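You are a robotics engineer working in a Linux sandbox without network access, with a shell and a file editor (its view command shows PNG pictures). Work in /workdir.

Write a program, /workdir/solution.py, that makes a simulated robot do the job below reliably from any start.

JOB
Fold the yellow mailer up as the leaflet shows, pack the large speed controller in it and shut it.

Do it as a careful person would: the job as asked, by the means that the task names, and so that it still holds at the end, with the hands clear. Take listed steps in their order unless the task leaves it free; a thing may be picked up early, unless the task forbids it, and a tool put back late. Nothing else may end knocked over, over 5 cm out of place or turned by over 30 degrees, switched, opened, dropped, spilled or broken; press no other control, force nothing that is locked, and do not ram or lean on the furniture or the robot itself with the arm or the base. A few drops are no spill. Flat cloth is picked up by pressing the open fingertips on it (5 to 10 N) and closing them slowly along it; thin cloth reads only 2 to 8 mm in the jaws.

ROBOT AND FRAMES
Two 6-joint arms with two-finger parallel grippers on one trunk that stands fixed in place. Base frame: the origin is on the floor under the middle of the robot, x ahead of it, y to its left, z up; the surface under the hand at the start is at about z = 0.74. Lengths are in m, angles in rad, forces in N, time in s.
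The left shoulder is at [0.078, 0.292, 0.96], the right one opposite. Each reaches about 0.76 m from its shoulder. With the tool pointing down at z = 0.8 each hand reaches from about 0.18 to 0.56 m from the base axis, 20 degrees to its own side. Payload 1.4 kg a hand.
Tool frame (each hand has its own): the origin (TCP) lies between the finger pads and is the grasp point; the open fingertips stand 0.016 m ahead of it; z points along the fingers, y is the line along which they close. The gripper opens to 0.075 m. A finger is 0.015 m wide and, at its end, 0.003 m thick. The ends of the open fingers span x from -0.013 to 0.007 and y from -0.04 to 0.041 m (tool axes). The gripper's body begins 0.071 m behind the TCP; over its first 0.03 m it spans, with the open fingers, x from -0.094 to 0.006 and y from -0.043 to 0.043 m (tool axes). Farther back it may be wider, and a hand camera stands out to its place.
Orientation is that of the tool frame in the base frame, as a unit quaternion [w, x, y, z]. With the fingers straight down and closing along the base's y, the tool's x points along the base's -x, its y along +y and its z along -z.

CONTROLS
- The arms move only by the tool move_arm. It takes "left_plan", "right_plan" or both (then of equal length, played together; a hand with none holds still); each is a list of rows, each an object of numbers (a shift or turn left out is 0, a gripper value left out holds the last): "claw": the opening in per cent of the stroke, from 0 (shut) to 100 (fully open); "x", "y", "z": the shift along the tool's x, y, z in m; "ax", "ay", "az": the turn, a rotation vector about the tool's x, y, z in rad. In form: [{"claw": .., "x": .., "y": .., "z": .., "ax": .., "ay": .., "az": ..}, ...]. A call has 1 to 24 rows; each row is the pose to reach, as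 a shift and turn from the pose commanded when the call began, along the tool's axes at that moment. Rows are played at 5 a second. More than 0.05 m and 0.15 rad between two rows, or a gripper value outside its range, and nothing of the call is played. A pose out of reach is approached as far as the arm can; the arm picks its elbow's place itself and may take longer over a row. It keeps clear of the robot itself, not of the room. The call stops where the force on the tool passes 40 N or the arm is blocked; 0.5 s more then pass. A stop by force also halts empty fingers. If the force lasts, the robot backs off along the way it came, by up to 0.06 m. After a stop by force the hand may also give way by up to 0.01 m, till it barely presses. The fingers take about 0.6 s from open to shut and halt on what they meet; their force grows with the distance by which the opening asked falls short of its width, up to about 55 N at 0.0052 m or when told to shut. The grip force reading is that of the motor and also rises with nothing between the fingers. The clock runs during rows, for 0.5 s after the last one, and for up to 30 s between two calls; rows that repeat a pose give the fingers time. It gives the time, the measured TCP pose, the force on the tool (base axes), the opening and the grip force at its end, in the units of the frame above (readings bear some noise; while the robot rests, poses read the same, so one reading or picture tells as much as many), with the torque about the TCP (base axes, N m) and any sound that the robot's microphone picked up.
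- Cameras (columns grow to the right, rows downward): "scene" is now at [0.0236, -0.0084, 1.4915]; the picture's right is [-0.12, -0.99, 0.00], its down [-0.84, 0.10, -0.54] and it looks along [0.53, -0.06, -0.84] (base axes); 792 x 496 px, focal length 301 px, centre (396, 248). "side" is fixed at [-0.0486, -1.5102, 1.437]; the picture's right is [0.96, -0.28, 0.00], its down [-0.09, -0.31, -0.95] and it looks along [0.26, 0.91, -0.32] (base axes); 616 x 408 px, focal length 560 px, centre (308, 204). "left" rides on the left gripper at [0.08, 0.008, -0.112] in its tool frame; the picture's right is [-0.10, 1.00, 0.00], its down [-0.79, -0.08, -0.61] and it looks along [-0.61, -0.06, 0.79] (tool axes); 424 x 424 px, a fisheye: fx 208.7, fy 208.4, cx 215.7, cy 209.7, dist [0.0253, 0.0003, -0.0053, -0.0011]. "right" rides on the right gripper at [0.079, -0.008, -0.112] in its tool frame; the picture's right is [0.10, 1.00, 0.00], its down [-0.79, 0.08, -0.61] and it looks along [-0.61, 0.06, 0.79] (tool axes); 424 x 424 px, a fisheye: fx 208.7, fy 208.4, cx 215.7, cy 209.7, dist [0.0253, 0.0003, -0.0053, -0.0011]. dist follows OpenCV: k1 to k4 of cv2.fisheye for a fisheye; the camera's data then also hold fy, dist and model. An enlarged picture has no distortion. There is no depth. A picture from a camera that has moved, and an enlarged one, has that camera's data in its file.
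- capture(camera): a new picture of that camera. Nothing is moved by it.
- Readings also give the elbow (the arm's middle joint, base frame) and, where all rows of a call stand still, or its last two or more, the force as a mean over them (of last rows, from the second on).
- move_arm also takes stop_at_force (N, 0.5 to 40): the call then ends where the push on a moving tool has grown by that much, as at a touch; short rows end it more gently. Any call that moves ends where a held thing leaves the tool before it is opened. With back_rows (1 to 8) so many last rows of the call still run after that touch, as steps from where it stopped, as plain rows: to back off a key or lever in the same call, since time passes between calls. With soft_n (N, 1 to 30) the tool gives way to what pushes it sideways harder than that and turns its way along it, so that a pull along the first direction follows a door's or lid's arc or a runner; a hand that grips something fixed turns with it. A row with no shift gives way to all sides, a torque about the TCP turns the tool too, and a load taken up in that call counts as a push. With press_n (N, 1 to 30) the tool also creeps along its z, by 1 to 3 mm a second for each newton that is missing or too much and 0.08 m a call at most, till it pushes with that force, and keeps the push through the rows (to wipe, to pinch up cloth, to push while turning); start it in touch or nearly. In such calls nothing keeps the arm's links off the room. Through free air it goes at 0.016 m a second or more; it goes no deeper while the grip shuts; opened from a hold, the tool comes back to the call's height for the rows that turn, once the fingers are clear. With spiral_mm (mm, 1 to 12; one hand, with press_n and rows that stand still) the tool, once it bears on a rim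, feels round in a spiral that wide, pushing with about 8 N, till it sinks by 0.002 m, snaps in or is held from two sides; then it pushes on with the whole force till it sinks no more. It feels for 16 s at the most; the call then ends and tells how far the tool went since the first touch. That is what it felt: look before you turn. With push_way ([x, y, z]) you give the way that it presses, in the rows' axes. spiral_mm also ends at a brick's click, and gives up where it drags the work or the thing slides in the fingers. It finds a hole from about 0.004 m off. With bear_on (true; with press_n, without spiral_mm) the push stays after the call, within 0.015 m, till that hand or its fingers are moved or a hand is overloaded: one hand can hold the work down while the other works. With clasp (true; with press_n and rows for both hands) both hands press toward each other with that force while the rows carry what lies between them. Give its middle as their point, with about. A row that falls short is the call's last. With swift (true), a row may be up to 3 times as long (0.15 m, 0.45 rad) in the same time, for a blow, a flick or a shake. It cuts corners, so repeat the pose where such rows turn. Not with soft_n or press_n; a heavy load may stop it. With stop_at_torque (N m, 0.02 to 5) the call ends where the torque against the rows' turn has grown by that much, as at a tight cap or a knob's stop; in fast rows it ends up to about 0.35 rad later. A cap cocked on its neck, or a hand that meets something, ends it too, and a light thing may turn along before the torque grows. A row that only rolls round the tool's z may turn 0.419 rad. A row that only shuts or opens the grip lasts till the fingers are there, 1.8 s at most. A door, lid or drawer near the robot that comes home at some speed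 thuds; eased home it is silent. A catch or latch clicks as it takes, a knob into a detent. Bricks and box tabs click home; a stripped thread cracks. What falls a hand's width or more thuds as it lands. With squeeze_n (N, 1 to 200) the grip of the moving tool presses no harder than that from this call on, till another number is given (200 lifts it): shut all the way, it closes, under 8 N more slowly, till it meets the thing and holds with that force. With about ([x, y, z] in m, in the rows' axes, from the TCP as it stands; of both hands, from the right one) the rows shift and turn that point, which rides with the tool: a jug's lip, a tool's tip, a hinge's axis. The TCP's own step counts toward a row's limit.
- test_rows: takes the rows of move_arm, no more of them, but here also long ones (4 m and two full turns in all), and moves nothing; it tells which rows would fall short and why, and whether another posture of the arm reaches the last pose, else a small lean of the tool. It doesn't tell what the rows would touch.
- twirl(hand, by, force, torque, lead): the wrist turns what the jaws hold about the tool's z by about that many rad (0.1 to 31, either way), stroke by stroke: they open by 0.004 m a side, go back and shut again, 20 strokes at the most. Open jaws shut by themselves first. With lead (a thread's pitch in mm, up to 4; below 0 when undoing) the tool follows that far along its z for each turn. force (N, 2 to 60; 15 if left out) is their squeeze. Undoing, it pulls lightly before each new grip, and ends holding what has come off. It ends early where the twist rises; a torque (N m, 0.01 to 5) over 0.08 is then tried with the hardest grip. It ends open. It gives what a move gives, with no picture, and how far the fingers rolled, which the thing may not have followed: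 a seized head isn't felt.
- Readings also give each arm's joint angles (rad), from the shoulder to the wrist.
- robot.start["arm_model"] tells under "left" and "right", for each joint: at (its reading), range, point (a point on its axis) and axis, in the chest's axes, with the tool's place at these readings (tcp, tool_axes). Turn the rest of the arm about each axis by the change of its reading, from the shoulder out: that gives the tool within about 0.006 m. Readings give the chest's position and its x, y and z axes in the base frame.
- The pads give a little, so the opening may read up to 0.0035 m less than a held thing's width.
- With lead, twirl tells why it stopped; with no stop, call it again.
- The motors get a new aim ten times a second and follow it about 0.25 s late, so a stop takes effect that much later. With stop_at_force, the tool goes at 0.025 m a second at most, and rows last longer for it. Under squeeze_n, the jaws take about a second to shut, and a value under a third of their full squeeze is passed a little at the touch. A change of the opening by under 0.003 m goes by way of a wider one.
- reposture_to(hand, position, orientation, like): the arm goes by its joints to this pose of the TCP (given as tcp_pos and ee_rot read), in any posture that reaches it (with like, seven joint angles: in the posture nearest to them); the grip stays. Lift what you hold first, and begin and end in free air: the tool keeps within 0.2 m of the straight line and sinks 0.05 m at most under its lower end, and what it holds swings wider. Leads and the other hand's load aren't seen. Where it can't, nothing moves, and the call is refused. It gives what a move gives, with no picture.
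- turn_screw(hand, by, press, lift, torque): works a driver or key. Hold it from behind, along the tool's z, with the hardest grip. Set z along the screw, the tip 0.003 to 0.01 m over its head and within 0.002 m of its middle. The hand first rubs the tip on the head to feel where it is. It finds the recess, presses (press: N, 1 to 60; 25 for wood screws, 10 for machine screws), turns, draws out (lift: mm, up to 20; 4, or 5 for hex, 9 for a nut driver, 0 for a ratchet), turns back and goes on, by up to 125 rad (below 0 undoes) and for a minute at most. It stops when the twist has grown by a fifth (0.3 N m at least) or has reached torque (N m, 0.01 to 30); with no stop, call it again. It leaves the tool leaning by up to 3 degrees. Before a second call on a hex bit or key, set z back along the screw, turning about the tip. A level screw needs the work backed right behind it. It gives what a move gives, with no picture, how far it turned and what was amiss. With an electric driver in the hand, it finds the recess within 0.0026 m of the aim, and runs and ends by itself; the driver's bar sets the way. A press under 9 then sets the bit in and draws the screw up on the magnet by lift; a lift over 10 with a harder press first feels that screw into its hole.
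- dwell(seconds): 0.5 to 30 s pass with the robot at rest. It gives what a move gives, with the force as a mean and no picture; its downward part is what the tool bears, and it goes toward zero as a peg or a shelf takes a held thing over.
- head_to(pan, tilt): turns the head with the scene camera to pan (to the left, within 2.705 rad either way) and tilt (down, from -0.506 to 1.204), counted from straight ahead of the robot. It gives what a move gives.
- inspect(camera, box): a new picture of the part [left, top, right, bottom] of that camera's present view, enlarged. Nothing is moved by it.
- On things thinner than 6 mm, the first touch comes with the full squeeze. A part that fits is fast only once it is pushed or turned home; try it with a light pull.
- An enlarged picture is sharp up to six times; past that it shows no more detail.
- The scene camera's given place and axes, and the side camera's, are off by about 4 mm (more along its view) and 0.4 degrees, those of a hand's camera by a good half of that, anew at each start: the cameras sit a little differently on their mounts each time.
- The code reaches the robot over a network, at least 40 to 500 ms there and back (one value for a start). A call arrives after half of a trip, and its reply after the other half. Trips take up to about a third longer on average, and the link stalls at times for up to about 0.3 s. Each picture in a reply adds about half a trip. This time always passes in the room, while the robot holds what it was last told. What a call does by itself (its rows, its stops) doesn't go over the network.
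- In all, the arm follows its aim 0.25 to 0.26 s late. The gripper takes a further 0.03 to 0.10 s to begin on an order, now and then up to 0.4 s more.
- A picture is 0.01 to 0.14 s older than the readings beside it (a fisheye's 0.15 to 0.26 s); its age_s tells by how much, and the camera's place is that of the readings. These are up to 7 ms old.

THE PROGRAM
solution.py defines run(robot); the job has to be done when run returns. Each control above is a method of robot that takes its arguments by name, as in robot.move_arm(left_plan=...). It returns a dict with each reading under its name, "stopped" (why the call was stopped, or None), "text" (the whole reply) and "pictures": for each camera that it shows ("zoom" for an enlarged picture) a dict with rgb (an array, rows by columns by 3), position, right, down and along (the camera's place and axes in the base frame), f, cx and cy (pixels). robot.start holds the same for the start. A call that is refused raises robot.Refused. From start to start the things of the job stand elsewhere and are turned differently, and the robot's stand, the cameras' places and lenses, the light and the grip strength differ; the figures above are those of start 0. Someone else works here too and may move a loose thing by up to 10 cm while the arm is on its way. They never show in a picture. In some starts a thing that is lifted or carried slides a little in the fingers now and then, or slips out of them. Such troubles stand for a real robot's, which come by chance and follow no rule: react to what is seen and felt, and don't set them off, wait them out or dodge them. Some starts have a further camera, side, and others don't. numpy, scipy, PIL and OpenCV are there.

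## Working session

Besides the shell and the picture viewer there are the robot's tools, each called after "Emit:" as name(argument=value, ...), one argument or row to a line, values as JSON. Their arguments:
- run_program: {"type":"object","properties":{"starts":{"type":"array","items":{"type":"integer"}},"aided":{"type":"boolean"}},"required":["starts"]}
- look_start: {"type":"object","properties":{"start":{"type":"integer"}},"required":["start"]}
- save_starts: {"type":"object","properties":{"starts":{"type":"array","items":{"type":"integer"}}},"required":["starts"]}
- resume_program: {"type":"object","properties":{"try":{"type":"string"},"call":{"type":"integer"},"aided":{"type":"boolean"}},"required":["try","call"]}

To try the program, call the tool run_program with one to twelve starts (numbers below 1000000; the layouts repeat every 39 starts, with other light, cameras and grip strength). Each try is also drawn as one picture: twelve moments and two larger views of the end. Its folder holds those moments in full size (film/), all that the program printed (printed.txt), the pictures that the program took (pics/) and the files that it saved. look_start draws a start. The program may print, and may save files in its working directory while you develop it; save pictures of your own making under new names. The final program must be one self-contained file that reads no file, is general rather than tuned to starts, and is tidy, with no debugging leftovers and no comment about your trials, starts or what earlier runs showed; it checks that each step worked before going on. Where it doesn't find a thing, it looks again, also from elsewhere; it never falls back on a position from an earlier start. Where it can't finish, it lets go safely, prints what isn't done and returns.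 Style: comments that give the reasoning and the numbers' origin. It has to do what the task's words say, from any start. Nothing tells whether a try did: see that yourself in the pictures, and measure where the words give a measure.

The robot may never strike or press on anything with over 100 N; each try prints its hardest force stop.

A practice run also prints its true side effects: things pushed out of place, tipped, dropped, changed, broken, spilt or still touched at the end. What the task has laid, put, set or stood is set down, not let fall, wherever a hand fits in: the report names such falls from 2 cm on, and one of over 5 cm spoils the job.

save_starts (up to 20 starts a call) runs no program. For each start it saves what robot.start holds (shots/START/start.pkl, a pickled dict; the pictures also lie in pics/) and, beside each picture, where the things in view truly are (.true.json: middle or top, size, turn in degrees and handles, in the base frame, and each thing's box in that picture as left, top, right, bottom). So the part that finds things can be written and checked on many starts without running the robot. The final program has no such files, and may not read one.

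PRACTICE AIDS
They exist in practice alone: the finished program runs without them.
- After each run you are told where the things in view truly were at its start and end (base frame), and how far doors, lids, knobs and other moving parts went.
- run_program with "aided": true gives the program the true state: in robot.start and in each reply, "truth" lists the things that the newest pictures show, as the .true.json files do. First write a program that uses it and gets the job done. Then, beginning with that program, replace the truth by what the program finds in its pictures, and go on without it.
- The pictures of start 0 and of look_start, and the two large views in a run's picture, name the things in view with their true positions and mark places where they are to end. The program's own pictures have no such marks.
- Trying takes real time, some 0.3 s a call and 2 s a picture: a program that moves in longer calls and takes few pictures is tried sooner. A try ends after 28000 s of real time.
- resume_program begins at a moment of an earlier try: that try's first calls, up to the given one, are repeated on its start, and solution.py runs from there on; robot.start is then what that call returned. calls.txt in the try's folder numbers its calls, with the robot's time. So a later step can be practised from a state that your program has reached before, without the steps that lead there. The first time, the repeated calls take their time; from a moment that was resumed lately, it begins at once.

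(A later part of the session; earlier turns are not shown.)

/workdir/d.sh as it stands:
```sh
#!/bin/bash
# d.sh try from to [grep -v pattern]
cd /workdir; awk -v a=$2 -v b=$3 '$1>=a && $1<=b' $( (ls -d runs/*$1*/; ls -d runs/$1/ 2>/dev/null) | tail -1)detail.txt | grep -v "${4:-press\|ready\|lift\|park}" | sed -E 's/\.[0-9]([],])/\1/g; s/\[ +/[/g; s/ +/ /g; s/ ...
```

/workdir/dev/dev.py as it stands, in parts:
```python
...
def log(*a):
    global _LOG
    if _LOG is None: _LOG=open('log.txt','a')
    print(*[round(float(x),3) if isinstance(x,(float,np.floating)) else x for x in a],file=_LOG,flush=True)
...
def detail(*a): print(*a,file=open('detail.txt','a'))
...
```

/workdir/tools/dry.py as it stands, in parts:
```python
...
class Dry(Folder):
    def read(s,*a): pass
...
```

```bash
cd /workdir && sed -n 150,415p src/10_core.py; cat r.sh b.sh
```

```text
        long links, and the joints' sag, wind-up and play.
        """
        p, R, J, at = self.chain(q)
        weight = self.weight(p, R, J, at)
        play, trail = np.tanh(trail / PLAY_TRAIL), winding(trail)
        shift = J @ (SAG * weight + WIND_UP * trail + PLAY * play)
        nil = np.zeros((3, 3))
        terms = np.hstack([
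            np.block([[R * 2.2 * MM, skew(R @ self.mount[0]) @ R * 0.004], [nil, R * 0.004]]),
            J * [0.015, 0.015, 0.015, 0.04, 0.04, 0.04],
            np.block([[np.eye(3) * 0.01, -skew(p - at[0]) * 0.01], [nil, np.eye(3) * 0.01]]),
            np.vstack([np.diff(at[1:4], axis=0).T * 0.005, nil[:, :2]]),
            J * weight * SAG * 0.5, J * trail * 0.05, J * play * PLAY * 0.5])
        return p + shift[:3], rot(shift[3:]) @ R, terms, J

    def true_pose(self, q, trail=np.zeros(6)):
        p, R, terms, J = self.error_terms(q, trail)
        shift = terms[:, 6:] @ self.errors[6:]
        return p + shift[:3], rot(shift[3:]) @ R, J

    def pose(self):
        """Where the fingertips are now."""
        return self.true_pose(self.reading, self.command - self.reading)[:2]

    def camera_pose(self):
        p, R, terms, _ = self.error_terms(self.reading, self.command - self.reading)
        shift = terms @ self.errors
        R = rot(shift[3:]) @ R
        return p + shift[:3] + R @ self.mount[0], R @ self.mount[1]

    def slack(self, trail):
        """By how much the joints differ from their readings at this trail."""
        return ((WIND_UP + 0.05 * self.errors[-12:-6]) * winding(trail)
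                + PLAY * (1 + 0.5 * self.errors[-6:]) * np.tanh(trail / PLAY_TRAIL))

    def joints(self):
        return self.reading + self.slack(self.command - self.reading)

    def learn(self, camera_p, camera_R):
        """Refine the errors with one measured pose of the hand's camera (ridge regression)."""
        p, R, terms, _ = self.error_terms(self.reading, self.command - self.reading)
        seen_R = camera_R @ self.mount[1].T
        miss = np.r_[camera_p - seen_R @ self.mount[0] - p, rotvec(seen_R @ R.T)]
        scale = 1 / np.repeat([0.6 * MM, 0.003], 3)     # scatter that the model leaves
        self.sightings.append((terms * scale[:, None], miss * scale))
        A, b = (np.concatenate(part) for part in zip(*self.sightings))
        self.errors = np.linalg.solve(A.T @ A + np.eye(A.shape[1]), A.T @ b)

    def solve(self, p, R, seed):
        """Joints that truly put the tips at (p, R), or None where there are none."""
        q = np.array(seed)
        for _ in range(30):
            now_p, now_R, J = self.true_pose(q)
            miss = np.r_[p - now_p, rotvec(R @ now_R.T)]
            step = np.linalg.solve(J.T @ J + 1e-6 * np.eye(6), J.T @ miss)
            q += step * min(1, 0.4 / (np.abs(step).max() + 1e-12))
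            if np.abs(miss).max() < 5e-4:
                inside = np.all(q > self.limits[:, 0]) and np.all(q < self.limits[:, 1])
                return q if inside else None
            q[2] = max(q[2], 0.35)
        return None

    def solve_nearly(self, p, R, seed):
        """The same, but with the hand up to 8 degrees off R where a joint is at its limit."""
        def miss(q):
            now_p, now_R, _ = self.true_pose(q)
            return np.r_[(now_p - p) / MM, rotvec(now_R @ R.T) / np.radians(8)]
        fit = least_squares(miss, np.clip(seed, *self.limits.T), bounds=self.limits.T, xtol=1e-4)
        return fit.x if np.linalg.norm(fit.fun) < 1 else None

    def wedging(self, q, way):
        """How much harder the tips bear down for each newton that holds them back on this way."""
        J = self.chain(q)[2][:3]
        give = J[2] / STIFFNESS @ J.T
        return give @ way / give[2]


class Goal:
    """A pose for a hand's fingertips, the gap (mm) between them and a force (N) to exert."""

    def __init__(self, hand, p, R, gap=0, push=(0, 0, 0)):
        self.hand, self.R, self.gap = hand, R, gap
        self.p, self.push = np.array(p, float), np.array(push, float)

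    def but(self, shift=(0, 0, 0), **changes):
        """The same goal, shifted by so many mm and with these fields changed."""
        return Goal(**{**vars(self), "p": self.p + np.asarray(shift) * MM, **changes})

    def toward(self, other, part):
        return other.but(p=self.p + part * (other.p - self.p),
                         R=rot(part * rotvec(other.R @ self.R.T)) @ self.R,
                         push=self.push + part * (other.push - self.push))


# ---------------------------------------------------------------- both arms in motion

class Motion:
    """Plays paths of the fingertips, leading each joint by its friction."""

    def __init__(self, robot):
        self.robot = robot
        self.arms = {name: Arm(robot.start, name) for name in HANDS}
        self.options = {}           # for the next call of move_arm
        self.heard = []
        self.carrying = False

    def reach(self, goal):
        arm = self.arms[goal.hand]
        return arm.solve(goal.p, goal.R, arm.joints())

    def must_reach(self, goal, seed=None):
        arm = self.arms[goal.hand]
        for solve in (arm.solve, arm.solve_nearly):
            joints = solve(goal.p, goal.R, arm.joints() if seed is None else seed)
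            if joints is not None:
                return joints
        raise Failed(f"the {goal.hand} hand cannot reach {goal.p.round(3).tolist()}")

    def move(self, speed, *paths, free=False):
        """Take a hand along straight lines through a list of goals, at speed mm/s.

        The paths of two hands have equally many goals and keep step.
        """
        paths = [[path] if isinstance(path, Goal) else path for path in paths]
        arms = [self.arms[path[0].hand] for path in paths]
        tracks = [[(arm.joints(), arm.goal)] for arm in arms]
        for goals in zip(*paths):
            legs = [(track[-1][1], goal) for track, goal in zip(tracks, goals)]
            # A turn counts as the way of a point 100 mm from the tips; rows last 0.2 s.
            rows = max(max(np.linalg.norm(b.p - a.p) / (0.2 * speed * MM),
                           np.linalg.norm(rotvec(b.R @ a.R.T)) / min(0.002 * speed, 0.12))
                       for a, b in legs)
            rows = max(1, int(np.ceil(rows - 0.1)))
            for track, (a, b) in zip(tracks, legs):
                for row in range(1, rows + 1):
                    between = a.toward(b, row / rows)
                    track.append((self.must_reach(between, track[-1][0]), between))
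        self.follow({arm.name: track[1:] for arm, track in zip(arms, tracks)}, free)

    def swing(self, *goals):
        """Take hands through free air to their goals, joint by joint."""
        ways = [(goal, self.arms[goal.hand].joints(), self.must_reach(goal)) for goal in goals]
        rows = 3 + int(max(np.linalg.norm(end - now) for _, now, end in ways) / 0.16)
        parts = (1 - np.cos(np.pi * np.arange(1, rows + 1) / rows)) / 2
        # The fingers close only when they are well away from what they may have been round.
        self.follow({goal.hand: [(now + part * (end - now), goal if part > 0.5 else
                                  goal.but(gap=max(goal.gap, self.arms[goal.hand].gap)))
                                 for part in parts] for goal, now, end in ways}, free=True)
        for goal in goals:
            if self.arms[goal.hand].stopped:
                self.restate_command(goal.hand)

    def grip(self, h, gap, **options):
        """Work the fingers alone."""
        arm = self.arms[h]
        arm.goal = arm.goal.but(gap=gap)
        self.play({h: [(arm.command, gap)]}, **options)

    def wait(self, seconds):
        self.read(self.robot.dwell(seconds=seconds))

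    def restate_command(self, h):
        """Rows count from the last command, which a stop resets: give it again outright."""
        arm = self.arms[h]
        p, R = arm.chain(arm.command)[:2]
        try:
            self.read(self.robot.reposture_to(
                hand=h, position=(p - R @ TIP).tolist(),
                orientation=np.roll(Rotation.from_matrix(R).as_quat(), 1).tolist()))
            arm.stopped = False
        except self.robot.Refused:
            pass            # nothing has moved; the next swing tries again

    def settle(self, *hands, within=1.2):
        """Repeat the last goals till the tips are within so many mm of them."""
        for _ in range(3):
            arms = [self.arms[h] for h in hands]
            off = [a.goal for a in arms if np.linalg.norm(a.pose()[0] - a.goal.p) > within * MM]
            if off:
                self.move(60, *off, free=True)

    def follow(self, tracks, free):
        """Turn joint tracks into commands that allow for friction and force, and play them.

        Where a track ends in free air, what it misses by corrects the arm's idea of friction.
        """
        plans, last_ways = {}, {}
        for h, track in tracks.items():
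            arm = self.arms[h]
            # A first row takes up the slack; the last step is eased out and then held.
            track = [(arm.joints(), arm.goal.but(gap=track[0][1].gap))] + track
            track.insert(-1, (0.25 * track[-2][0] + 0.75 * track[-1][0], track[-1][1]))
            rates = np.gradient([q for q, _ in track], axis=0)
            ways = np.clip(rates / 0.0005, -1, 1)
            rates[[0, -1]] = 0
            plans[h] = []
            for (q, goal), way, rate in zip(track, ways, rates):
                lead = arm.lead(q, way, goal.push)
                plans[h].append((q + lead - arm.slack(lead) + WRIST_LAG * rate, goal.gap))
            plans[h].append(plans[h][-1])
            arm.goal, last_ways[h] = track[-1][1], ways[-1]
        count = len(next(iter(plans.values())))
        for part in np.array_split(np.arange(count), -(-count // 24)):
            self.play({h: [plan[i] for i in part] for h, plan in plans.items()})
        for h, way in last_ways.items() if free else ():
            short = np.clip((tracks[h][-1][0] - self.arms[h].joints()) * way, -0.008, 0.008)
            self.arms[h].trail += 0.4 * short * [way == 1, way == -1]

    def play(self, plans, **options):
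        """One call of move_arm with rows given as (commanded joints, gap)."""
        calls = {}
        for h, plan in plans.items():
            arm = self.arms[h]
            stations = [(*arm.chain(q)[:2], gap) for q, gap in [(arm.command, arm.gap), *plan]]
            p0, R0, _ = stations[0]
            calls[h + "_plan"] = rows = []
            for (last_p, last_R, last_gap), (p, R, gap) in zip(stations, stations[1:]):
                step = np.r_[R0.T @ (p - R @ TIP - p0) + TIP, rotvec(R0.T @ R)]
                rows.append(dict(zip(("x", "y", "z", "ax", "ay", "az"), map(float, step))))
                if gap != last_gap:
                    rows[-1]["claw"] = float(100 * gap / STROKE)
                # Swift rows may turn by over 0.15 rad, which a change of lead can need.
                if (np.linalg.norm(rotvec(last_R.T @ R)) > 0.145
                        or np.linalg.norm(p - last_p) > 0.045):
                    options["swift"] = True
        reply = self.robot.move_arm(**calls, **options, **self.options)
        for h, plan in plans.items():
            self.arms[h].command, self.arms[h].gap = plan[-1]
        self.options = {}
        self.read(reply)
        self.heard += re.findall(r"heard: (\w+)", reply["text"])
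        if reply["stopped"] or "out of reach" in reply["text"]:
            # A stop resets the commands of both arms, also of one that only holds.
            row = re.search(r"row (\d+)", str(reply["stopped"]))
            rest = {h: plan[int(row.group(1)) - 1 if row else -1:] or plan[-1:]
                    for h, plan in plans.items()}
            count = len(next(iter(rest.values())))
            for h, arm in self.arms.items():
                rest.setdefault(h, [(arm.command, arm.gap)] * count)
                arm.command, arm.stopped = arm.reading.copy(), True
            if "held thing left" in str(reply["stopped"]) and not self.carrying:
                # Card that gives way between the fingers reads as a lost thing: go on.
                self.ramp({h: plan[0] for h, plan in rest.items()})
                return self.play(rest)
            for arm in self.arms.values():
                arm.goal = Goal(arm.name, *arm.pose(), arm.gap)
            raise Failed(reply["stopped"] or "a hand fell short")

    def ramp(self, rows):
        """Bring the commands to these (joints, gap) in a few steps, however far off they are."""
        plans = {}
        for h, (q, gap) in rows.items():
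            arm = self.arms[h]
            plans[h] = [(arm.command + part * (q - arm.command), gap) for part in (0.2, 0.6, 1)]
            arm.gap = -1        # a stop halts the fingers too, so they are told afresh
        self.play(plans)

    def read(self, reply):
        for h, arm in self.arms.items():
            # The TCP's place is given ten times finer than the joint angles: use both.
            q = np.array(reply[h + "_joint angles"])[JOINTS]
            p, R, J, _ = arm.chain(q)
            miss = np.array(reply[h + "_tcp_pos"]) + R @ TIP - p
            arm.reading = q + J[:3].T @ np.linalg.solve(J[:3] @ J[:3].T + 0.01 * np.eye(3), miss)
            arm.width = reply[h + "_width"] / MM
            arm.force = np.array(reply[h + "_contact_force"])
#!/bin/bash
# r.sh try call [TRUST] : build a solution that goes on with the job from a checkpoint
printf 'RESUME=("%s",%s);TRUST=%s\ndef experiment(j): j.do_job()\n' $1 $2 ${3:-True} | /workdir/b.sh
python3 -c "
import pickle,lzma;C=pickle.loads(lzma.decompress(open('/workdir/runs/$1/cks.pkl','rb').read()));print('ok' if $2 in C else 'NO CHECKPOINT')"
#!/bin/bash
# build a development solution.py; the experiment comes on stdin
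cd /workdir; cat src/*.py dev/dev.py - > solution.py; python3 -m py_compile solution.py
```

```bash
cd /workdir && sed -n 175,222p src/40_job.py; cat src/60_run.py; ./d.sh 097_start0 316 330 | cut -c1-260 | head -50
```

```text
            self.ramp({h: (arm.reading, arm.gap) for h, arm in self.arms.items()})
        self.options = {"squeeze_n": 200}
        for h, arm in sorted(self.arms.items(), key=lambda item: -item[1].pose()[0][2]):
            now = Goal(h, *arm.pose(), arm.gap)
            if self.carrying and arm.width > 30:
                self.carrying = False
                now = now.but(p=[*now.p[:2], TABLE + 12 * MM])
                self.options["stop_at_force"] = 12
                with suppress(Failed):
                    self.move(25, now)
            gap = min(STROKE, arm.width + 20) if arm.width > 1.5 else 0
            back = -now.R[:, 2]
            for way in (90 * back, 30 * back + 50 * Z, 60 * Z, 50 * (X + Z), 30 * back, 0 * Z):
                with suppress(Failed):
                    self.move(60, [now.but(gap=gap), now.but(way, gap=gap)])
                    break
        self.carrying = False
        self.ready() if self.folds["back"] > 20 else self.park()

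    def ensure(self, what, done, step, look, tries=3):
        """Do a step and look at the outcome, again if need be, till it is done."""
        trouble = "it did not stay so"
        for _ in range(tries):
            if done():
                return
            try:
                step()
            except (Failed, self.robot.Refused) as error:
                trouble = error
                self.back_off()
            look()
        if not done():
            raise Failed(f"could not {what}: {trouble}")


# ---------------------------------------------------------------- making room

# Places on the flat blank (mm) where a fingertip has card all round, by the length of the panel.
# A panel rubs on the table at its corners: the longer it is, the worse one finger turns it.
SPOTS = [(np.array([side * x, y, 6]), length) for length, xs, ys in (
    (48, [100], (-75, 75)), (90, [92], [160]), (100, (110, 167), (-24, 0, 24)),
    (160, (18, 55), (-78, -25, 25, 78, 130, 180))) for side, x, y in product((-1, 1), xs, ys)]
# Round the mailer, the hands and their cameras come lower than the controller's top in here.
ELBOW_ROOM = np.array([(0, -200, 0), (380, -200, 0), (380, 60, 0), (300, 110, 0), (0, 110, 0)])
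# Corners of a hand's body and camera (mm, from the fingertips, in the tool's axes).
HAND_CORNERS = np.array([(x, side * y, z) for side in (-1, 1) for x, y, z in
                         ((6, 63, -78), (-94, 63, -78), (100, 20, -120), (80, 20, -152))])



def run(robot):
    folder = Folder(robot)
    try:
        folder.do_job()
        print("The mailer is folded, the speed controller is in it and the lid is shut.")
    except (Failed, robot.Refused) as error:
        print(f"The mailer is not packed and shut: {error}.")
        with suppress(Failed, robot.Refused):
            folder.back_off()
316 raise_side673 lag[-5 2 5] R[74,-28,116]f[2,-2,1]w46 m[-2,-9,1] rI=18 rO=77 rT=7 rfe=88
317 raise_side675 lag[-1 3 1] R[167,-27,115]f[-1,0,-3]w45 m[-2,-9,1] rI=12 rO=37 rT=1.3 rfe=86
318 step729 lag[0 0 -1] R[161,-19,39]f[2,-2,2] m[-2,-9,1] rO=38
319 step730 lag[-3 -3 -4] lag[0 -2 1] R[67,-21,39]f[1,0,5]w36 g1 m[-2,-9,1] rI=51 rO=88 rT=74 rbe=90 rfe=89
321 step738 lag[-1 1 1] L[-166,-25,106]f[2,4,-1] R[67,-22,38]f[1,1,4]w36 g1 m[-2,-9,1] 
322 latch702 lag[0 -1 1] R[67,-19,16]f[4,-2,1]w36 g1 m[-2,-8,1] 1 t0 rI=79 rT=71
326 back_off123 lag[-1 0 1] L[-187,-54,191]f[1,0,-2] R[81,-24,5]f[1,0,2]w10 g7 m[-1,-9,1] 1 t0 B=81 rI=116 rO=90 rT=63
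327 back_off123 lag[1 0 -3] R[79,-54,88]f[-1,1,-3]w30 g2 m[11,-46,54] 3 t21 F=81 rI=101 rO=88 rT=56 rbe=89
```

```bash
cd /workdir && sed -n 322,327p runs/097_start0/calls.txt | cut -c1-420; echo; sed -n 327,337p runs/097_start66/calls.txt | cut -c1-300; ./d.sh 097_start66 326 338 | cut -c1-200; grep -n -i "stop\|heard" runs/097_start66/printed.txt | cut -c1-260 | sed -n 1,30p
```

```text
322 862.1 s move_arm
323 864.9 s move_arm
324 867.1 s move_arm
325 868.6 s move_arm
326 872.0 s move_arm
327 875.7 s move_arm

327 794.5 s move_arm
328 797.0 s move_arm
329 799.4 s move_arm
330 802.0 s move_arm
331 803.0 s move_arm
332 804.3 s move_arm
333 805.5 s move_arm
334 807.0 s move_arm
335 808.0 s move_arm
336 809.4 s move_arm
337 812.6 s move_arm
326 step730 lag[-2 -4 -3] lag[0 1 1] R[68,-22,39]f[2,-1,4]w36 g2 m[-2,0,1] rI=35 rO=87 rT=90 rbe=89 rfe=89
328 step738 lag[1 1 3] L[-165,-25,108]f[1,3,0] R[67,-22,37]f[3,-1,4]w35 g1 m[-2,0,1] rI=34 rT=93
329 latch702 lag[1 -1 1] R[67,-20,16]f[5,-3,4]w35 g1 m[-3,0,1] rI=52 rO=89 rT=98
334 latch703 lag[-11 -1 8] L[-167,-31,105]f[1,4,0] R[69,-20,15]f[-1,-2,14]w9 g11 m[-9,2,1] B=86 F=87 rI=100 rO=90 rT=80
337 back_off123 lag[-1 -1 -1] L[-187,-59,189]f[1,0,-2] R[76,-23,6]f[0,-1,2]w15 m[-8,2,1] rI=99 rT=81
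338 back_off123 lag[1 0 -3] R[75,-52,88]f[1,0,-3]w35 m[-11,1,1] -1 t0 
```

```bash
cd /workdir && cat dev/dev.py | sed -n 1,140p | cut -c1-220; cat s.sh
```

```text
# ================= development only
import pickle, json, os, time, traceback
np.set_printoptions(precision=1, suppress=True, linewidth=200)
_LOG=None;SEEN_A={};SEEN_P={};CKS={}
import lzma
def log(*a):
    global _LOG
    if _LOG is None: _LOG=open('log.txt','a')
    print(*[round(float(x),3) if isinstance(x,(float,np.floating)) else x for x in a],file=_LOG,flush=True)
SHORT={'front wall':'F','back wall':'B','lid':'lid','tuck flap':'flap'}
for s_ in('left','right'):
    for a_,b_ in {'outer wall':'O','wall top':'T','inner wall':'I','front ear':'fe','back ear':'be','lid wing':'w'}.items(): SHORT[s_+' '+a_]=s_[0]+b_
class Spy:
    def __init__(s,robot,n=0):
        s.r=robot;s.start=robot.start;s.Refused=robot.Refused;s.n=n;s.truth=robot.start.get('truth');s.clock=0;s.last=None
    def __getattr__(s,name):
        f=getattr(s.r,name)
        def g(**k):
            r=f(**k);s.n+=1
            if r.get('truth'): s.truth=r['truth']
            s.clock=r.get('clock',s.clock)
            if name in('move_arm','dwell'):
                s.last=r
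                ex=[l for l in r['text'].split('\n') if not l.startswith(('clock','left_','right_','chest','head','left joints','right joints'))]
                ex=[e[:200 if 'reach' in e else 45 if 'held thing' in e else 90] for e in ex if not e.startswith('stops so far')]
                if ex: log('  !!',s.n,ex)
            return r
        return g
class Dev(Folder):
    rec=None;options={}
    def __init__(s,robot):
        super().__init__(Spy(robot));s.rec=[]
    def save(s,name=None):
        d={k:v for k,v in vars(s).items() if k not in('robot','rec','table')}
        def plain(o):
            if type(o).__module__==Folder.__module__: return ('__obj__',type(o).__name__,plain(vars(o)))
            if isinstance(o,dict): return {k:plain(v) for k,v in o.items() if k!='rgb'}
            if isinstance(o,list): return [plain(v) for v in o]
            return o
        if s.table and 'table' not in CKS: CKS['table']=plain(s.table)
        CKS[s.robot.n]=pickle.dumps(plain(d))
        if name: log('CHECKPOINT',name,'call',s.robot.n,'t',s.robot.clock)
    @classmethod
    def load(cls,robot,path):
        if isinstance(path,str): n,d=pickle.load(open('/workdir/runs/'+path,'rb'))
        else:
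            import glob;n=path[1];C=pickle.loads(lzma.decompress(open('/workdir/runs/%s/cks.pkl'%path[0],'rb').read()));d=pickle.loads(C[n]);d['table']=C.get('table')
        def back(o):
            if isinstance(o,tuple) and len(o)==3 and isinstance(o[0],str) and o[0]=='__obj__':
                x=object.__new__(globals()[o[1]]);vars(x).update(back(o[2]));return x
            if isinstance(o,dict): return {k:back(v) for k,v in o.items()}
            if isinstance(o,list): return [back(v) for v in o]
            return o
        s=object.__new__(cls);vars(s).update(back(d));s.robot=Spy(robot,n);s.rec=[];s.heard=[];s.carrying=False;s.bad_grasps=0
        for a in s.arms.values():
            if not hasattr(a,'stopped'): a.stopped=False
        return s
    def true(s):
        T={t['name']:t for t in s.robot.truth or []}
        A={SHORT[n[14:]]:t['now'] for n,t in T.items() if 'now' in t and n[14:] in SHORT}
        return T,A
    def more_truth(s,names):
        for n in sorted(names):
            if n not in[LONG[k] for k in s.true()[1]]:
                had=s.robot.truth;u,v=s.scene.project(s.place.to_base(panel_corners(s.folds)[list(PANELS).index(n)].mean(0)))
                s.robot.inspect(camera='scene',box=[int(u-12),int(v-10),int(u+12),int(v+10)]);s.robot.truth=had+s.robot.truth
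    def close_up(s,*a):
        s.robot.pic=super().close_up(*a);return s.robot.pic
    def hand_picture(s,h):
        p=super().hand_picture(h)
        if s.arms[h].gap>20: s.keep('hand',p,place=vars(s.controller),box=vars(s.place),folds=s.folds)
        return p
    def keep(s,kind,pic,**k):
        pickle.dump(dict(pic={**vars(pic),'rgb':pic.rgb.astype('u1')},truth=s.true(),**k),open('%s_%04d.pkl'%(kind,s.robot.n),'wb'))
    def find_blank(s):
        super().find_blank();m=s.true()[0].get('yellow mailer')
        if m: s.offset=s.place.origin[:2]-m['centre'][:2]
        log(s.robot.n,'blank %.3f %.3f %.1f'%(s.place.x,s.place.y,s.place.yaw),s.offset*1000 if m else '');s.save()
    def find_controller(s):
        try: super().find_controller()
        finally: s.keep('ctl',s.robot.pic,place=vars(s.controller) if s.controller else None)
        c=s.true()[0].get('large speed controller');p=s.controller
        log(s.robot.n,'ctl %.3f %.3f %.0f'%(p.x,p.y,p.yaw),(c['centre'],c['yaw'],c['tilt']) if c else '');s.save()
    def lay_out(s,*a):
        if not(RESUME and len(s.arms['right'].sightings)>4): super().lay_out(*a)
    def raise_front(s):
        if s.folds['back']<65: super().raise_front()
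    def fold_back(s):
        if s.folds['right back ear']<30: super().fold_back()
    def fold_side(s,h):
        if not(RESUME and s.folds['left outer']>80): super().fold_side(h)
    def fold_ears(s,h):
        if s.folds['right outer']<25: super().fold_ears(h)
    def clear_controller(s,*a):
        if not(s.folds['left wing']>80 and s.controller.near(s.place,60,180)): super().clear_controller(*a)
    def pack(s):
        if s.folds['flap']<20: super().pack()
    def shift(s,st):
        s.shifts=getattr(s,'shifts',0)+1 if getattr(s,'run',0)==RESUME else 1;s.run=RESUME
        if RESUME and(s.shifts==1 and s.folds['front']>10 or s.shifts==2 and s.folds['back']>65 or s.folds['right back ear']>30): return
        super().shift(st)
    def survey(s):
        if RESUME: return
        super().survey();s.keep('table',s.scene,place=vars(s.place),ctl=vars(s.controller));log('table %.2f %.2f'%(s.table.near,s.table.right),['%.3f %.3f'%(p.x,p.y) for p in s.stations()])
    def see(s,*ch):
        before=dict(place=vars(s.place),folds=dict(s.folds),choices=ch);err=None
        try: super().see(*ch)
        except Failed as e: err=e
        if s.robot.truth: s.more_truth({k for g in ch if g for k in g[0]})
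        s.keep('see',s.robot.pic,offset=getattr(s,'offset',0),**before);T,A=s.true();m=T.get('yellow mailer');o=''
        if m:
            tp=Place(*(m['centre'][:2]+s.offset),m['yaw']);o='ERR%s %.1f t%s '%(tp.to_own(s.place.origin)[:2],wrap(s.place.yaw-tp.yaw),m['tilt'])+' '.join('%s:%.0f/%.0f'%(k,s.folds[LONG[k]],v) for k,v in A.items() if abs
            if TRUST:
                if err or not s.place.near(tp,2,1): s.place=tp;s.folds=before['folds']
                s.folds.update({LONG[k]:v for k,v in A.items()});err=None
        log(s.robot.n,'see t%.0f %.3f %.3f %.1f'%(s.robot.clock,s.place.x,s.place.y,s.place.yaw),' '.join('%s=%.0f'%(k,s.folds[n]) for k,n in LONG.items() if abs(s.folds[n]-SEEN_F.get(n,0))>2.5),o);SEEN_F.update({n:v for
        if err: raise err
    def ensure(s,what,done,step,look,*a):
        def logged():
            log(s.robot.n,'>>',what);s.save()
            try: step()
            except Exception as e: log('  TROUBLE',[f.name for f in traceback.extract_tb(e.__traceback__)[1:-1]],repr(e)[:70]);raise
        super().ensure(what,done,logged,look,*a)
    def calibrate(s,h,n):
        a=s.arms[h];g=s.at(h,(118,0,6),hand(360,35,-8),place=Place(.34,.065,-90));q=s.reach(g)
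        super().calibrate(h,n);log(s.robot.n,'cal',h,len(a.sightings),'moved',((a.true_pose(q)[0]-g.p)*1000).round(),'res %.1f'%np.abs([A@a.errors-b for A,b in a.sightings] or 0).max())
    def tell(s,label='',only=None):
        s.save();T,A=s.true();m=T.get('yellow mailer');o=''
        if m and s.place: o='m%s %.0f t%s'%(np.round(s.place.to_own(m['centre'])).astype(int).tolist(),m['yaw']-s.place.yaw,m['tilt'])
        tips=' '.join('%s%s'%(h[0].upper(),np.round(s.place.to_own(a.pose()[0]),1).tolist())+'f%s'%np.round(a.force@s.place.R).astype(int).tolist()+('w%.0f g%.0f'%(a.width,s.robot.last[h+'_grasp_force'] if s.robot.last e
        detail(s.robot.n,label,tips.replace(', ',','),o.replace(', ',','),' '.join(f'{k}={v:.1f}' if abs(v)<5 else f'{k}={v:.0f}' for k,v in sorted(A.items()) if abs(v-SEEN_A.get(k,0))>.8));SEEN_A.update({k:v for k,v in 
    def snap(s,label='',cams=('side','scene'),at=(0,20,40),rad=0.15):
        p=s.place.to_base(at);ims=[]
        for c in cams:
            if c in HANDS: im=s.robot.capture(camera=c)['pictures'][c]['rgb']
            else:
                if c=='side' and not hasattr(s,'sidecam'): s.sidecam=Picture(s.robot.capture(camera='side')['pictures']['side'])
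                cam=s.scene if c=='scene' else s.sidecam
                u,v=cam.project(p);r=rad*cam.focal[0]/((p-cam.p)@cam.R[:,2]);W,H=cam.size
#!/bin/bash
# s.sh try... : one-line summary of steps with retries and troubles
cd /workdir; for d in runs/$1*/; do python3 - $d <<'P'
import sys,re,itertools
L=open(sys.argv[1]+'log.txt').read().split('\n');o=[];t=''
for l in L:
    if '>>' in l: o.append((l.split('>> ')[1].replace('the ','').replace('speed controller','ctl').replace(' wall','').replace('mailer ',''),l.split()[0]))
    elif 'TROUBLE' in l or l.startswith(('EXC','DONE')): o.append(('\n   '+l.strip()[:260].replace("'",''),''))
    m=re.search(r'see t(\d+)',l);t=m[1] if m else t
s=''
for k,g in itertools.groupby(o,key=lambda x:x[0]):
    g=list(g)
    if len(g)>1 or not g[0][1]: s+='%s%s; '%(k,' x%d@%s'%(len(g),g[0][1]) if g[0][1] else '')
print(sys.argv[1][5:-1],'t'+t,s)
P
done
```

```bash
cd /workdir && for d in runs/097_*; do echo -n "$d: "; awk '/>> lock the/{f=1;printf " | "} /see t/{f=0} f&&/!!/{printf "%s ", $0}' $d/log.txt | sed -e "s/stopped: //g; s/the held thing left[^']*/HL/g; s/  !! //g; s/[][']//g; s/heard: //g" | cut -c1-330; echo; done; grep -h -m3 "held" runs/097_start66/log.txt
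```

```text
runs/097_start0:  | 323 stopped in row 10 (right hand): the held thin 324 stopped in row 3 (right hand): the force on the tool passed its limit at 40 N (the reading 335 the left forearm leant on something, up to 15 N, stopped in row 8 (left hand): the force on the tool passed its limit at 40 N (the readings 

runs/097_start40:  | 338 stopped in row 10 (right hand): the held thin 339 stopped in row 1 (right hand): the held thing  | 380 stopped in row 9 (left hand): the held thing  381 click 

runs/097_start42:  | 341 click, stopped in row 13 (right hand): the held thin  | 376 stopped in row 9 (left hand): the held thing  377 click 

runs/097_start44:  | 321 stopped in row 9 (right hand): the held thing 322 click  | 364 stopped in row 9 (left hand): the held thing  366 click 

runs/097_start46:  | 385 click, stopped in row 13 (right hand): the held thin  | 421 stopped in row 10 (left hand): the held thing 422 click 423 stopped in row 4 (left hand): the held thing  

runs/097_start48:  | 353 click  | 389 click 

runs/097_start51:  | 361 click, stopped in row 10 (right hand): the held thin  | 398 click, stopped in row 13 (left hand): the held thing 

runs/097_start55:  | 292 stopped in row 9 (right hand): the held thing 293 click  | 328 stopped in row 10 (left hand): the held thing 329 click 

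runs/097_start66:  | 330 stopped in row 10 (right hand): the held thin 331 stopped in row 2 (right hand): the held thing 334 click 335 stopped in row 2 (right hand): the force on the tool passed its limit at 40 N (the reading  | 366 stopped in row 9 (left hand): the held thing  367 click 368 stopped in row 5 (left hand): the held thing  

runs/097_start70:  | 331 stopped in row 10 (right hand): the held thin 332 click  | 367 stopped in row 9 (left hand): the held thing  368 click 

runs/097_start75:  | 368 stopped in row 10 (right hand): the held thin 369 click  | 408 stopped in row 10 (left hand): the held thing 409 click 

runs/097_start8:  | 364 stopped in row 10 (right hand): the held thin 367 click  | 396 stopped in row 10 (left hand): the held thing 

  !! 330 ['stopped in row 10 (right hand): the held thin']
  !! 331 ['stopped in row 2 (right hand): the held thing']
  !! 366 ['stopped in row 9 (left hand): the held thing ']
```

```bash
cd /workdir && ./d.sh 097_start8 378 412 | cut -c1-200; grep -n "see t" runs/097_start8/log.txt | sed -n 17,26p | cut -c1-250
```

```text
380 step720 lag[0 -2 -2] R[156,-27,93]f[2,-4,1] m[-5,-5,1] 1 t0 
384 raise_side664 lag[-1 1 -1] L[-191,-29,54]f[0,0,1]w45 m[-5,-5,1] 1 t0 
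385 raise_side666 lag[0 0 1] L[-191,-29,21]f[-1,-1,1]w45 m[-5,-5,1] 1 t0 
386 raise_side668 lag[-11 1 -6] L[-172,-28,19]f[-6,2,-3]w44 g1 m[-5,-5,1] 1 t0 lI=8 lT=0.7
387 raise_side666 lag[1 -1 0] L[-189,-31,19]f[2,-2,3]w44 m[-5,-5,1] 1 t0 lO=1.0
388 raise_side668 lag[-4 1 -2] L[-166,-28,23]f[-4,3,-3]w45 m[-5,-5,1] 1 t0 lI=10 lO=3.9 lT=2.6
389 raise_side673 lag[4 -2 3] L[-74,-31,114]f[-1,2,-2]w45 g1 m[-5,-5,1] 1 t0 lI=15 lO=78 lT=7 lbe=88 lfe=88
390 raise_side675 lag[-1 -1 -1] L[-169,-31,113]f[2,-4,0]w44 m[-5,-5,1] 1 t0 lI=9 lT=1.3 lfe=86
391 step729 lag[-1 -3 -2] L[-161,-21,38]f[-1,-1,2] m[-5,-5,1] 1 t0 lO=39 lbe=87
392 step730 lag[3 -3 -3] lag[1 -2 1] L[-66,-21,40]f[-1,1,5]w35 g2 m[-5,-5,1] 1 t0 lI=21 lO=90 lT=98 lbe=90 lfe=90
394 step738 lag[-1 2 2] L[-66,-21,39]f[-2,1,6]w35 g1 R[165,-24,107]f[-3,4,-1] m[-5,-5,1] 1 t0 
395 latch702 lag[2 -1 2] L[-64,-19,17]f[-2,-3,3]w36 g1 m[-3,-5,1] 1 t0 lI=48
398 latch703 lag[2 -5 -1] L[-78,-23,7]f[0,0,13]w10 g10 m[-4,-5,1] lI=110 lT=69 lbe=91
399 latch708 lag[-1 -2 -1] L[-78,-20,9]f[3,2,-2]w16 m[-4,-5,1] lI=109 lT=70 lbe=90
400 latch709 lag[0 0 1] L[-86,-18,10]f[2,3,-1]w75 m[-4,-5,1] 
401 latch710 lag[-1 0 1] L[-86,-18,86]f[0,0,-3]w75 m[-4,-5,1] 
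402 latch711 lag[-1 0 1] L[-209,-39,110]f[1,4,-1]w75 m[-4,-5,1] 
58:336 see t846 0.391 0.063 -87.8 lfe=86 lbe=87 ERR[0.8 0.8] 0.2 t0 
63:374 see t949 0.391 0.061 -86.6 F=88 B=88 rO=89 rT=86 rI=93 ERR[0.8 0.7] -0.6 t0 rT:86/80 rI:93/99
66:406 see t1037 0.392 0.061 -86.8 lO=89 lT=83 lI=96 ERR[0.3 1.2] 0.2 t0 lT:83/70 lI:96/109
69:426 see t1094 0.392 0.061 -86.9 rw=96 ERR[0.4 0.5] 0.1 t0 lT:83/70 lI:96/108
71:439 see t1133 0.392 0.061 -86.6 lw=97 ERR[0.1 0.4] -0.6 t0 lT:83/70 lI:95/107
76:464 see t1190 0.392 0.061 -86.5  ERR[0.2 0.4] -0.5 t0 lT:83/55 lI:95/63 lO:90/52
80:489 see t1246 0.396 0.060 -83.1 flap=45 ERR[0.4 0.6] -0.1 t0 lT:83/55 lI:95/63 lO:91/52
84:519 see t1317 0.393 0.059 97.5 lid=31 flap=70 ERR[1.7 0.9] 179.5 t0 lT:83/53 lI:95/66 lO:90/53
```

```bash
cd /workdir && cat > tools/bw.py <<'E'
import sys,re,glob
for d in sorted(glob.glob('runs/%s_*'%sys.argv[1])):
    L=open(d+'/log.txt').read().split('\n')
    marks=[(int(l.split()[0]),l.split('>> ')[1]) for l in L if '>>' in l]
    a=[n for n,w in marks if 'fold the back' in w]
    if not a: continue
    b=([n for n,w in marks if 'wing' in w] or [9999])[0]
    o=[];last=None
    for l in open(d+'/detail.txt'):
        m=re.match(r'(\d+) ([a-z_]+)',l)
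        if not m or not a[0]<=int(m[1])<b: continue
        B=re.search(r' B=([\d.]+)',l)
        if B and not (m[2]=='step' and float(B[1])>100): o.append((m[2][:3]+':' if m[2]!=last else '')+B[1]);last=m[2]
    print(d[9:],' '.join(o))
E
python3 tools/bw.py 097
```

```text
start0 cre:137 138 86 sli:74 squ:92 78 str:83 78 pok:72 squ:93 79 str:82 74 pok:73 squ:88 79 bac:81
start40 cre:143 144 116 pre:82 str:86 pok:83 81 str:89 85 pok:80 squ:89 85 lat:84 squ:86
start42 cre:144 146 105 sli:83 str:86 85 pok:79 80 str:85 pok:84 80 squ:89 87 lat:86
start44 cre:144 145 107 pre:83 str:86 pok:83 80 str:88 86 pok:85 79 squ:88 86 87
start46 ste:34 cre:144 145 106 pre:83 str:86 pok:85 80 str:86 pok:85 80 squ:89 86
start48 cre:116 117 90 144 148 149 108 pre:88 pok:88 84 str:86 pok:83 squ:89 lat:88
start51 cre:144 147 149 122 pre:86 pok:84 92 87 84 squ:88 lat:88
start55 ste:35 cre:144 145 106 pre:84 str:87 pok:85 80 str:87 86 pok:86 80 squ:89 86
start66 ste:35 cre:143 145 105 pre:84 str:88 86 pok:85 81 str:90 87 pok:80 squ:88 87 lat:86
start70 ste:35 cre:144 146 109 pre:83 str:86 pok:84 80 str:88 86 pok:86 80 squ:89 86
start75 cre:145 146 108 sli:82 str:86 pok:84 80 str:85 pok:80 squ:88 lat:86
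start8 pre:34 cre:144 148 150 106 sli:87 str:88 pok:88 84 str:89 pok:84 squ:88 lat:88
```

```bash
cd /workdir && grep -A4 ">> fold the back" runs/097_start0/log.txt | cut -c1-200; n=$(grep ">> fold the back" runs/097_start0/log.txt | head -1 | cut -d' ' -f1); ./d.sh 097_start0 $((n+6)) $((n+24)) | cut -c1-190; n=$(grep ">> fold the back" runs/097_start48/log.txt | head -1 | cut -d' ' -f1); ./d.sh 097_start48 $((n+6)) $((n+18)) | cut -c1-190; grep " cal " runs/097_start0/log.txt
```

```text
218 >> fold the back wall
235 see t585 0.311 0.063 -85.5 B=80 rI=4 ERR[0.9 1.4] -0.5 t0 rI:4/8
235 >> slide the mailer on
244 see t611 0.385 0.065 -86.2 B=76 ERR[0.7 1. ] -0.2 t0 
245 ctl 0.582 -0.086 9 ([0.574, -0.084, 0.758], 11.0, 0)
225 step564 lag[-2 2 -2] L[-27,24,32]f[1,-3,6] R[173,-7,5]f[-3,-1,16]w67 g1 m[-1,-8,1] B=139 lbe=-7 lid=1.5 rI=3.3 rO=0.4 rbe=-7
226 crease483 lag[-4 15 -8] L[-28,36,23]f[0,6,5] R[173,-7,5]f[-2,0,18]w67 m[-1,-9,1] B=137 lbe=-2.9 rbe=-2.9
227 crease483 lag[-8 4 -9] L[-32,23,19]f[0,7,6] R[173,-8,5]f[-3,-1,15]w67 m[0,-23,2] 4 t0 B=138 lbe=-4.3 rbe=-4.3
228 crease488 lag[-9 3 -10] R[173,-8,5]f[-2,0,17]w67 m[0,-24,1] 4 t0 
230 crease490 lag[0 3 -1] L[-25,47,41]f[-1,-5,1] R[173,-8,5]f[-2,0,17]w67 m[0,-25,2] 5 t0 B=86 lbe=-1.1 rbe=-1.1
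231 step569 lag[-2 1 -2] L[-172,86,98]f[1,0,-2] R[173,-8,5]f[-2,0,18]w67 m[0,-25,2] 5 t0 
239 slide225 lag[-3 2 1] lag[5 4 -1] L[-166,80,6]f[0,-8,9] R[176,74,5]f[-1,-8,8] m[2,66,3] B=74
240 slide230 lag[-3 3 1] lag[4 5 -1] R[174,75,5]f[2,1,10] m[2,66,3] 
241 slide230 lag[-3 3 1] lag[4 6 -1] m[2,66,3] 
240 step564 lag[-6 26 -13] L[-31,47,21]f[0,-1,3] R[176,1,7]f[1,-3,25]w66 m[-7,-2,2] B=122 lbe=1.6 lid=1.4 rbe=-1.2
241 crease483 lag[-10 18 -12] L[-34,39,19]f[-1,6,2] R[175,0,7]f[1,-1,23]w66 m[-7,-11,1] 3 t0 B=116 lbe=2.9
242 crease488 lag[-8 17 -11] L[-33,38,20]f[-1,3,2] R[175,0,7]f[1,-2,23]w66 m[-7,-11,1] 3 t0 B=117
244 crease490 lag[0 4 -1] L[-24,48,42]f[0,-4,1] R[175,0,7]f[1,-1,23]w66 m[-7,-12,2] 3 t0 B=90 rO=-0.9
245 step569 lag[0 -1 -3] L[-169,83,96]f[1,-5,0] R[175,0,7]f[1,-1,24]w66 m[-7,-12,2] 3 t0 lw=0.9
15 cal left 4 moved [ 8.  6. -1.] res 1.5
24 cal right 4 moved [ 12.  -7. -11.] res 1.6
81 cal left 9 moved [ 3. -4.  2.] res 1.4
98 cal right 8 moved [ 6. -6.  1.] res 1.9
```

```bash
cd /workdir && grep -h "short by" runs/09*/log.txt | head -3 | cut -c1-260; awk '/>> pack/{f=1} />> fold the tuck/{f=0} f' runs/097_start55/log.txt | cut -c1-200; sed -n '/def grasps/,/def clear_controller/p' src/40_job.py
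```

```text
  !! 224 ["left hand out of reach, approached as far as the arm can: row 1 (row 1: the arm would meet the robot's body; short by 0.003 m and 0.017 rad)"]
  !! 425 ["right hand out of reach, approached as far as the arm can: row 14 (row 14: the arm would meet the robot's body; short by 0.014 m and 0.017 rad)"]
  !! 428 ["right hand out of reach, approached as far as the arm can: row 4 (row 4: the arm would meet the robot's body; short by 0.005 m and 0.0 rad)"]
371 >> pack the speed controller
390 see t1004 0.401 0.063 -87.5  ERR[0.7 0.6] -0.5 t0 rfe:85/89
391 ctl 0.424 0.067 3 ([0.412, 0.065, 0.761], 3.0, 0)
391 >> pack the speed controller
411 see t1049 0.412 0.089 -87.8  ERR[0.5 1.2] 0.2 t0 rw:96/76 rfe:85/89
412 ctl 0.409 0.064 6 ([0.405, 0.064, 0.761], 6.0, 0)
    def grasps(self, place, leans, quarters=range(4)):
        """Goals for the open right hand round the controller at place, the handiest first."""
        toward_foot = self.arms["right"].points[0] - place.origin
        home = np.degrees(np.arctan2(toward_foot[1], toward_foot[0]))
        options = []
        for lean in leans:
            for quarter in quarters:
                way = turn(Z, place.yaw + 90 * quarter)
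                # Low on its base, and off its middle toward the straight side of the fingers.
                goal = Goal("right", place.origin + way @ [9 * MM, 0, 10 * MM],
                            way @ hand(0, lean), STROKE)
                if self.reach_low(goal, 5) is not None:
                    awkward = abs(wrap(place.yaw + 90 * quarter - home)) + 2 * abs(lean - 30)
                    options.append((awkward + 30 * (quarter % 2), lean, goal))
        return [option[1:] for option in sorted(options, key=lambda option: option[0])]

    def pick_controller(self, leans):
        """Grip the controller and lift it clear of the table; gives the hand's lean."""
        options = self.grasps(self.controller, leans)
        if not options:
            raise Failed("the speed controller is out of reach")
        lean, goal = options[self.bad_grasps % len(options)]
        self.swing(goal.but(65 * Z))
        # It may have been moved meanwhile, so the hand's own camera has the last word.
        seen = fit_controller(self.hand_picture("right"), self.controller, 25)
        if not seen:
            raise Failed("the speed controller is no longer where it was")
        self.bad_grasps += 1    # till it holds; so a grasp that fails is not simply repeated
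        change = turn(Z, wrap(2 * (seen.yaw - self.controller.yaw)) / 2)
        goal = goal.but(p=seen.origin + change @ (goal.p - self.controller.origin),
                        R=change @ goal.R)
        self.move(60, goal.but(40 * Z), free=True)
        self.settle("right")
        self.move(35, goal)
        if self.arms["right"].pose()[0][2] > goal.p[2] + 8 * MM:
            raise Failed("a finger came down on something")
        self.grip("right", 0, squeeze_n=35)
        if not 38 < self.arms["right"].width < 62:      # it is 46 mm wide and 58 mm long
            raise Failed("the fingers missed the speed controller")
        self.carrying, self.bad_grasps = True, 0
        self.move(40, goal.but(18 * Z, gap=0))
        return lean

    def set_controller_down(self, goal):
        self.move(40, goal.but(10 * Z, gap=0))
        self.move(15, [goal.but(gap=0), goal.but(gap=0, push=-4 * Z)])
        self.carrying, self.controller = False, Place(*goal.p[:2])
        gap = min(STROKE, self.arms["right"].width + 18)
        self.options = {"squeeze_n": 200}
        self.move(15, goal.but(gap=0))
        self.grip("right", gap)
        self.move(60, goal.but(65 * Z, gap=gap))

    def clearance(self, route, stations):
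        """For each cell of the table, how far (mm) it is from the card's way and the work."""
        parts = [place.to_base(part) for place in route for part in panel_corners({})]
        needed = self.table.mask(parts + [place.to_base(ELBOW_ROOM) for place in stations])
        return cv2.distanceTransform(1 - needed, cv2.DIST_L2, 5) * Table.CELL

    def clear_controller(self, route, stations):
```

```bash
cd /workdir && ./d.sh 097_start55 376 411 | cut -c1-170; for d in runs/097_*; do awk '/>> pack/{f=1} />> fold the tuck/{f=0} f&&/ ctl /{c=$0} f&&/ see /{s=$4" "$5} END{print s, c}' $d/log.txt | cut -c1-100; done
```

```text
377 pick_controller275 lag[0 -3 -5] R[208,143,23]f[0,0,-4]w46 g31 m[0,-2,1] 
379 step799 lag[1 -1 -5] R[0,-5,67]f[4,-4,-1]w46 g31 m[0,-2,1] 
380 step800 lag[2 -3 -5] R[2,-6,66]f[-1,1,-3]w46 g31 m[0,-2,1] 
381 step800 lag[3 -3 -5] R[3,-7,67]f[-4,4,-1]w46 g32 m[0,-2,1] 
382 step800 lag[1 0 -2] R[1,-4,70]f[0,0,-3]w46 g32 m[0,-2,1] 
383 set_controller_down279 lag[2 -2 -5] R[1,-6,18]f[0,-1,1]w46 g32 m[0,-2,1] 
384 set_controller_down280 lag[1 -3 -3] R[1,-6,10]f[0,1,3]w46 g32 m[0,-2,1] 
385 set_controller_down284 lag[0 0 0] R[0,-3,12]f[0,0,-4]w46 g53 m[0,-2,1] 
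387 set_controller_down286 lag[-2 2 6] R[-1,-2,83]f[0,0,-2]w64 m[0,-2,1] 
388 step802 lag[-2 2 4] R[147,-68,104]f[-4,2,0]w60 m[0,-2,1] 
392 pick_controller257 lag[2 3 1] R[-0,17,76]f[6,-3,0]w75 m[-26,-3,1] lid=0.4 rw=108
394 pick_controller266 lag[1 0 1] R[-28,13,51]f[7,-5,1]w75 m[-29,-2,2] -0 t1 lid=-2.0 rw=128
395 pick_controller267 lag[1 0 0] R[-28,13,50]f[3,-2,2]w75 m[-29,-1,3] -0 t1 
396 pick_controller267 lag[-1 1 0] R[-30,14,49]f[3,-3,1]w75 m[-31,1,2] 1 t1 
397 pick_controller267 lag[0 0 4] R[-29,13,54]f[-3,3,-1]w75 m[-31,1,1] 1 t0 rw=117
398 pick_controller268 lag[2 2 5] R[-27,15,14]f[0,0,6]w75 m[-31,2,10] 1 t9 B=83 lid=-3.9
400 pick_controller275 lag[3 0 -3] R[-26,13,24]f[0,2,-3]w46 g32 m[-27,8,1] 1 t0 lid=0.1
401 step800 lag[1 -2 -5] R[-28,11,23]f[-6,5,-2]w46 g31 m[-27,8,1] 1 t0 
402 step800 lag[1 -3 -3] R[-28,10,24]f[0,0,-3]w46 g31 m[-27,8,1] 1 t0 
403 step800 lag[-1 0 0] R[-30,13,28]f[1,0,-3]w46 g31 m[-27,8,1] 1 t0 
404 set_controller_down279 lag[1 -2 -1] R[0,-6,22]f[-3,1,-3]w46 g31 m[-25,9,1] 1 t0 rw=82
405 set_controller_down280 lag[1 -2 -2] R[1,-5,11]f[0,1,4]w46 g31 m[-25,9,1] 1 t0 rw=81
406 set_controller_down284 lag[0 -2 -2] R[0,-6,11]f[3,0,-2]w46 g53 m[-25,9,1] 1 t0 
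408 set_controller_down286 lag[-4 2 6] R[-3,-1,84]f[0,0,-3]w64 m[-24,9,1] rw=76
409 step802 lag[-3 2 4] R[147,-67,103]f[-3,2,0]w60 m[-24,9,1] 
 
0.393 0.070 444 ctl 0.409 0.072 6 ([0.397, 0.067, 0.761], 5.0, 0)
0.394 0.064 459 ctl 0.406 0.064 93 ([0.4, 0.063, 0.761], -88.0, 0)
0.400 0.062 427 ctl 0.408 0.061 96 ([0.405, 0.06, 0.761], 93.0, 0)
0.399 0.068 489 ctl 0.411 0.068 6 ([0.404, 0.067, 0.761], -177.0, 0)
0.396 0.066 468 ctl 0.404 0.063 96 ([0.4, 0.07, 0.761], 94.0, 0)
0.401 0.070 465 ctl 0.407 0.070 3 ([0.4, 0.067, 0.761], -179.0, 0)
0.412 0.089 412 ctl 0.409 0.064 6 ([0.405, 0.064, 0.761], 6.0, 0)
0.400 0.074 436 ctl 0.405 0.074 6 ([0.4, 0.075, 0.761], -178.0, 0)
0.399 0.063 433 ctl 0.407 0.061 90 ([0.4, 0.062, 0.761], 91.0, 0)
0.389 0.071 476 ctl 0.403 0.072 3 ([0.395, 0.072, 0.761], -177.0, 0)
0.392 0.061 465 ctl 0.404 0.061 6 ([0.392, 0.064, 0.761], 4.0, 0)
```

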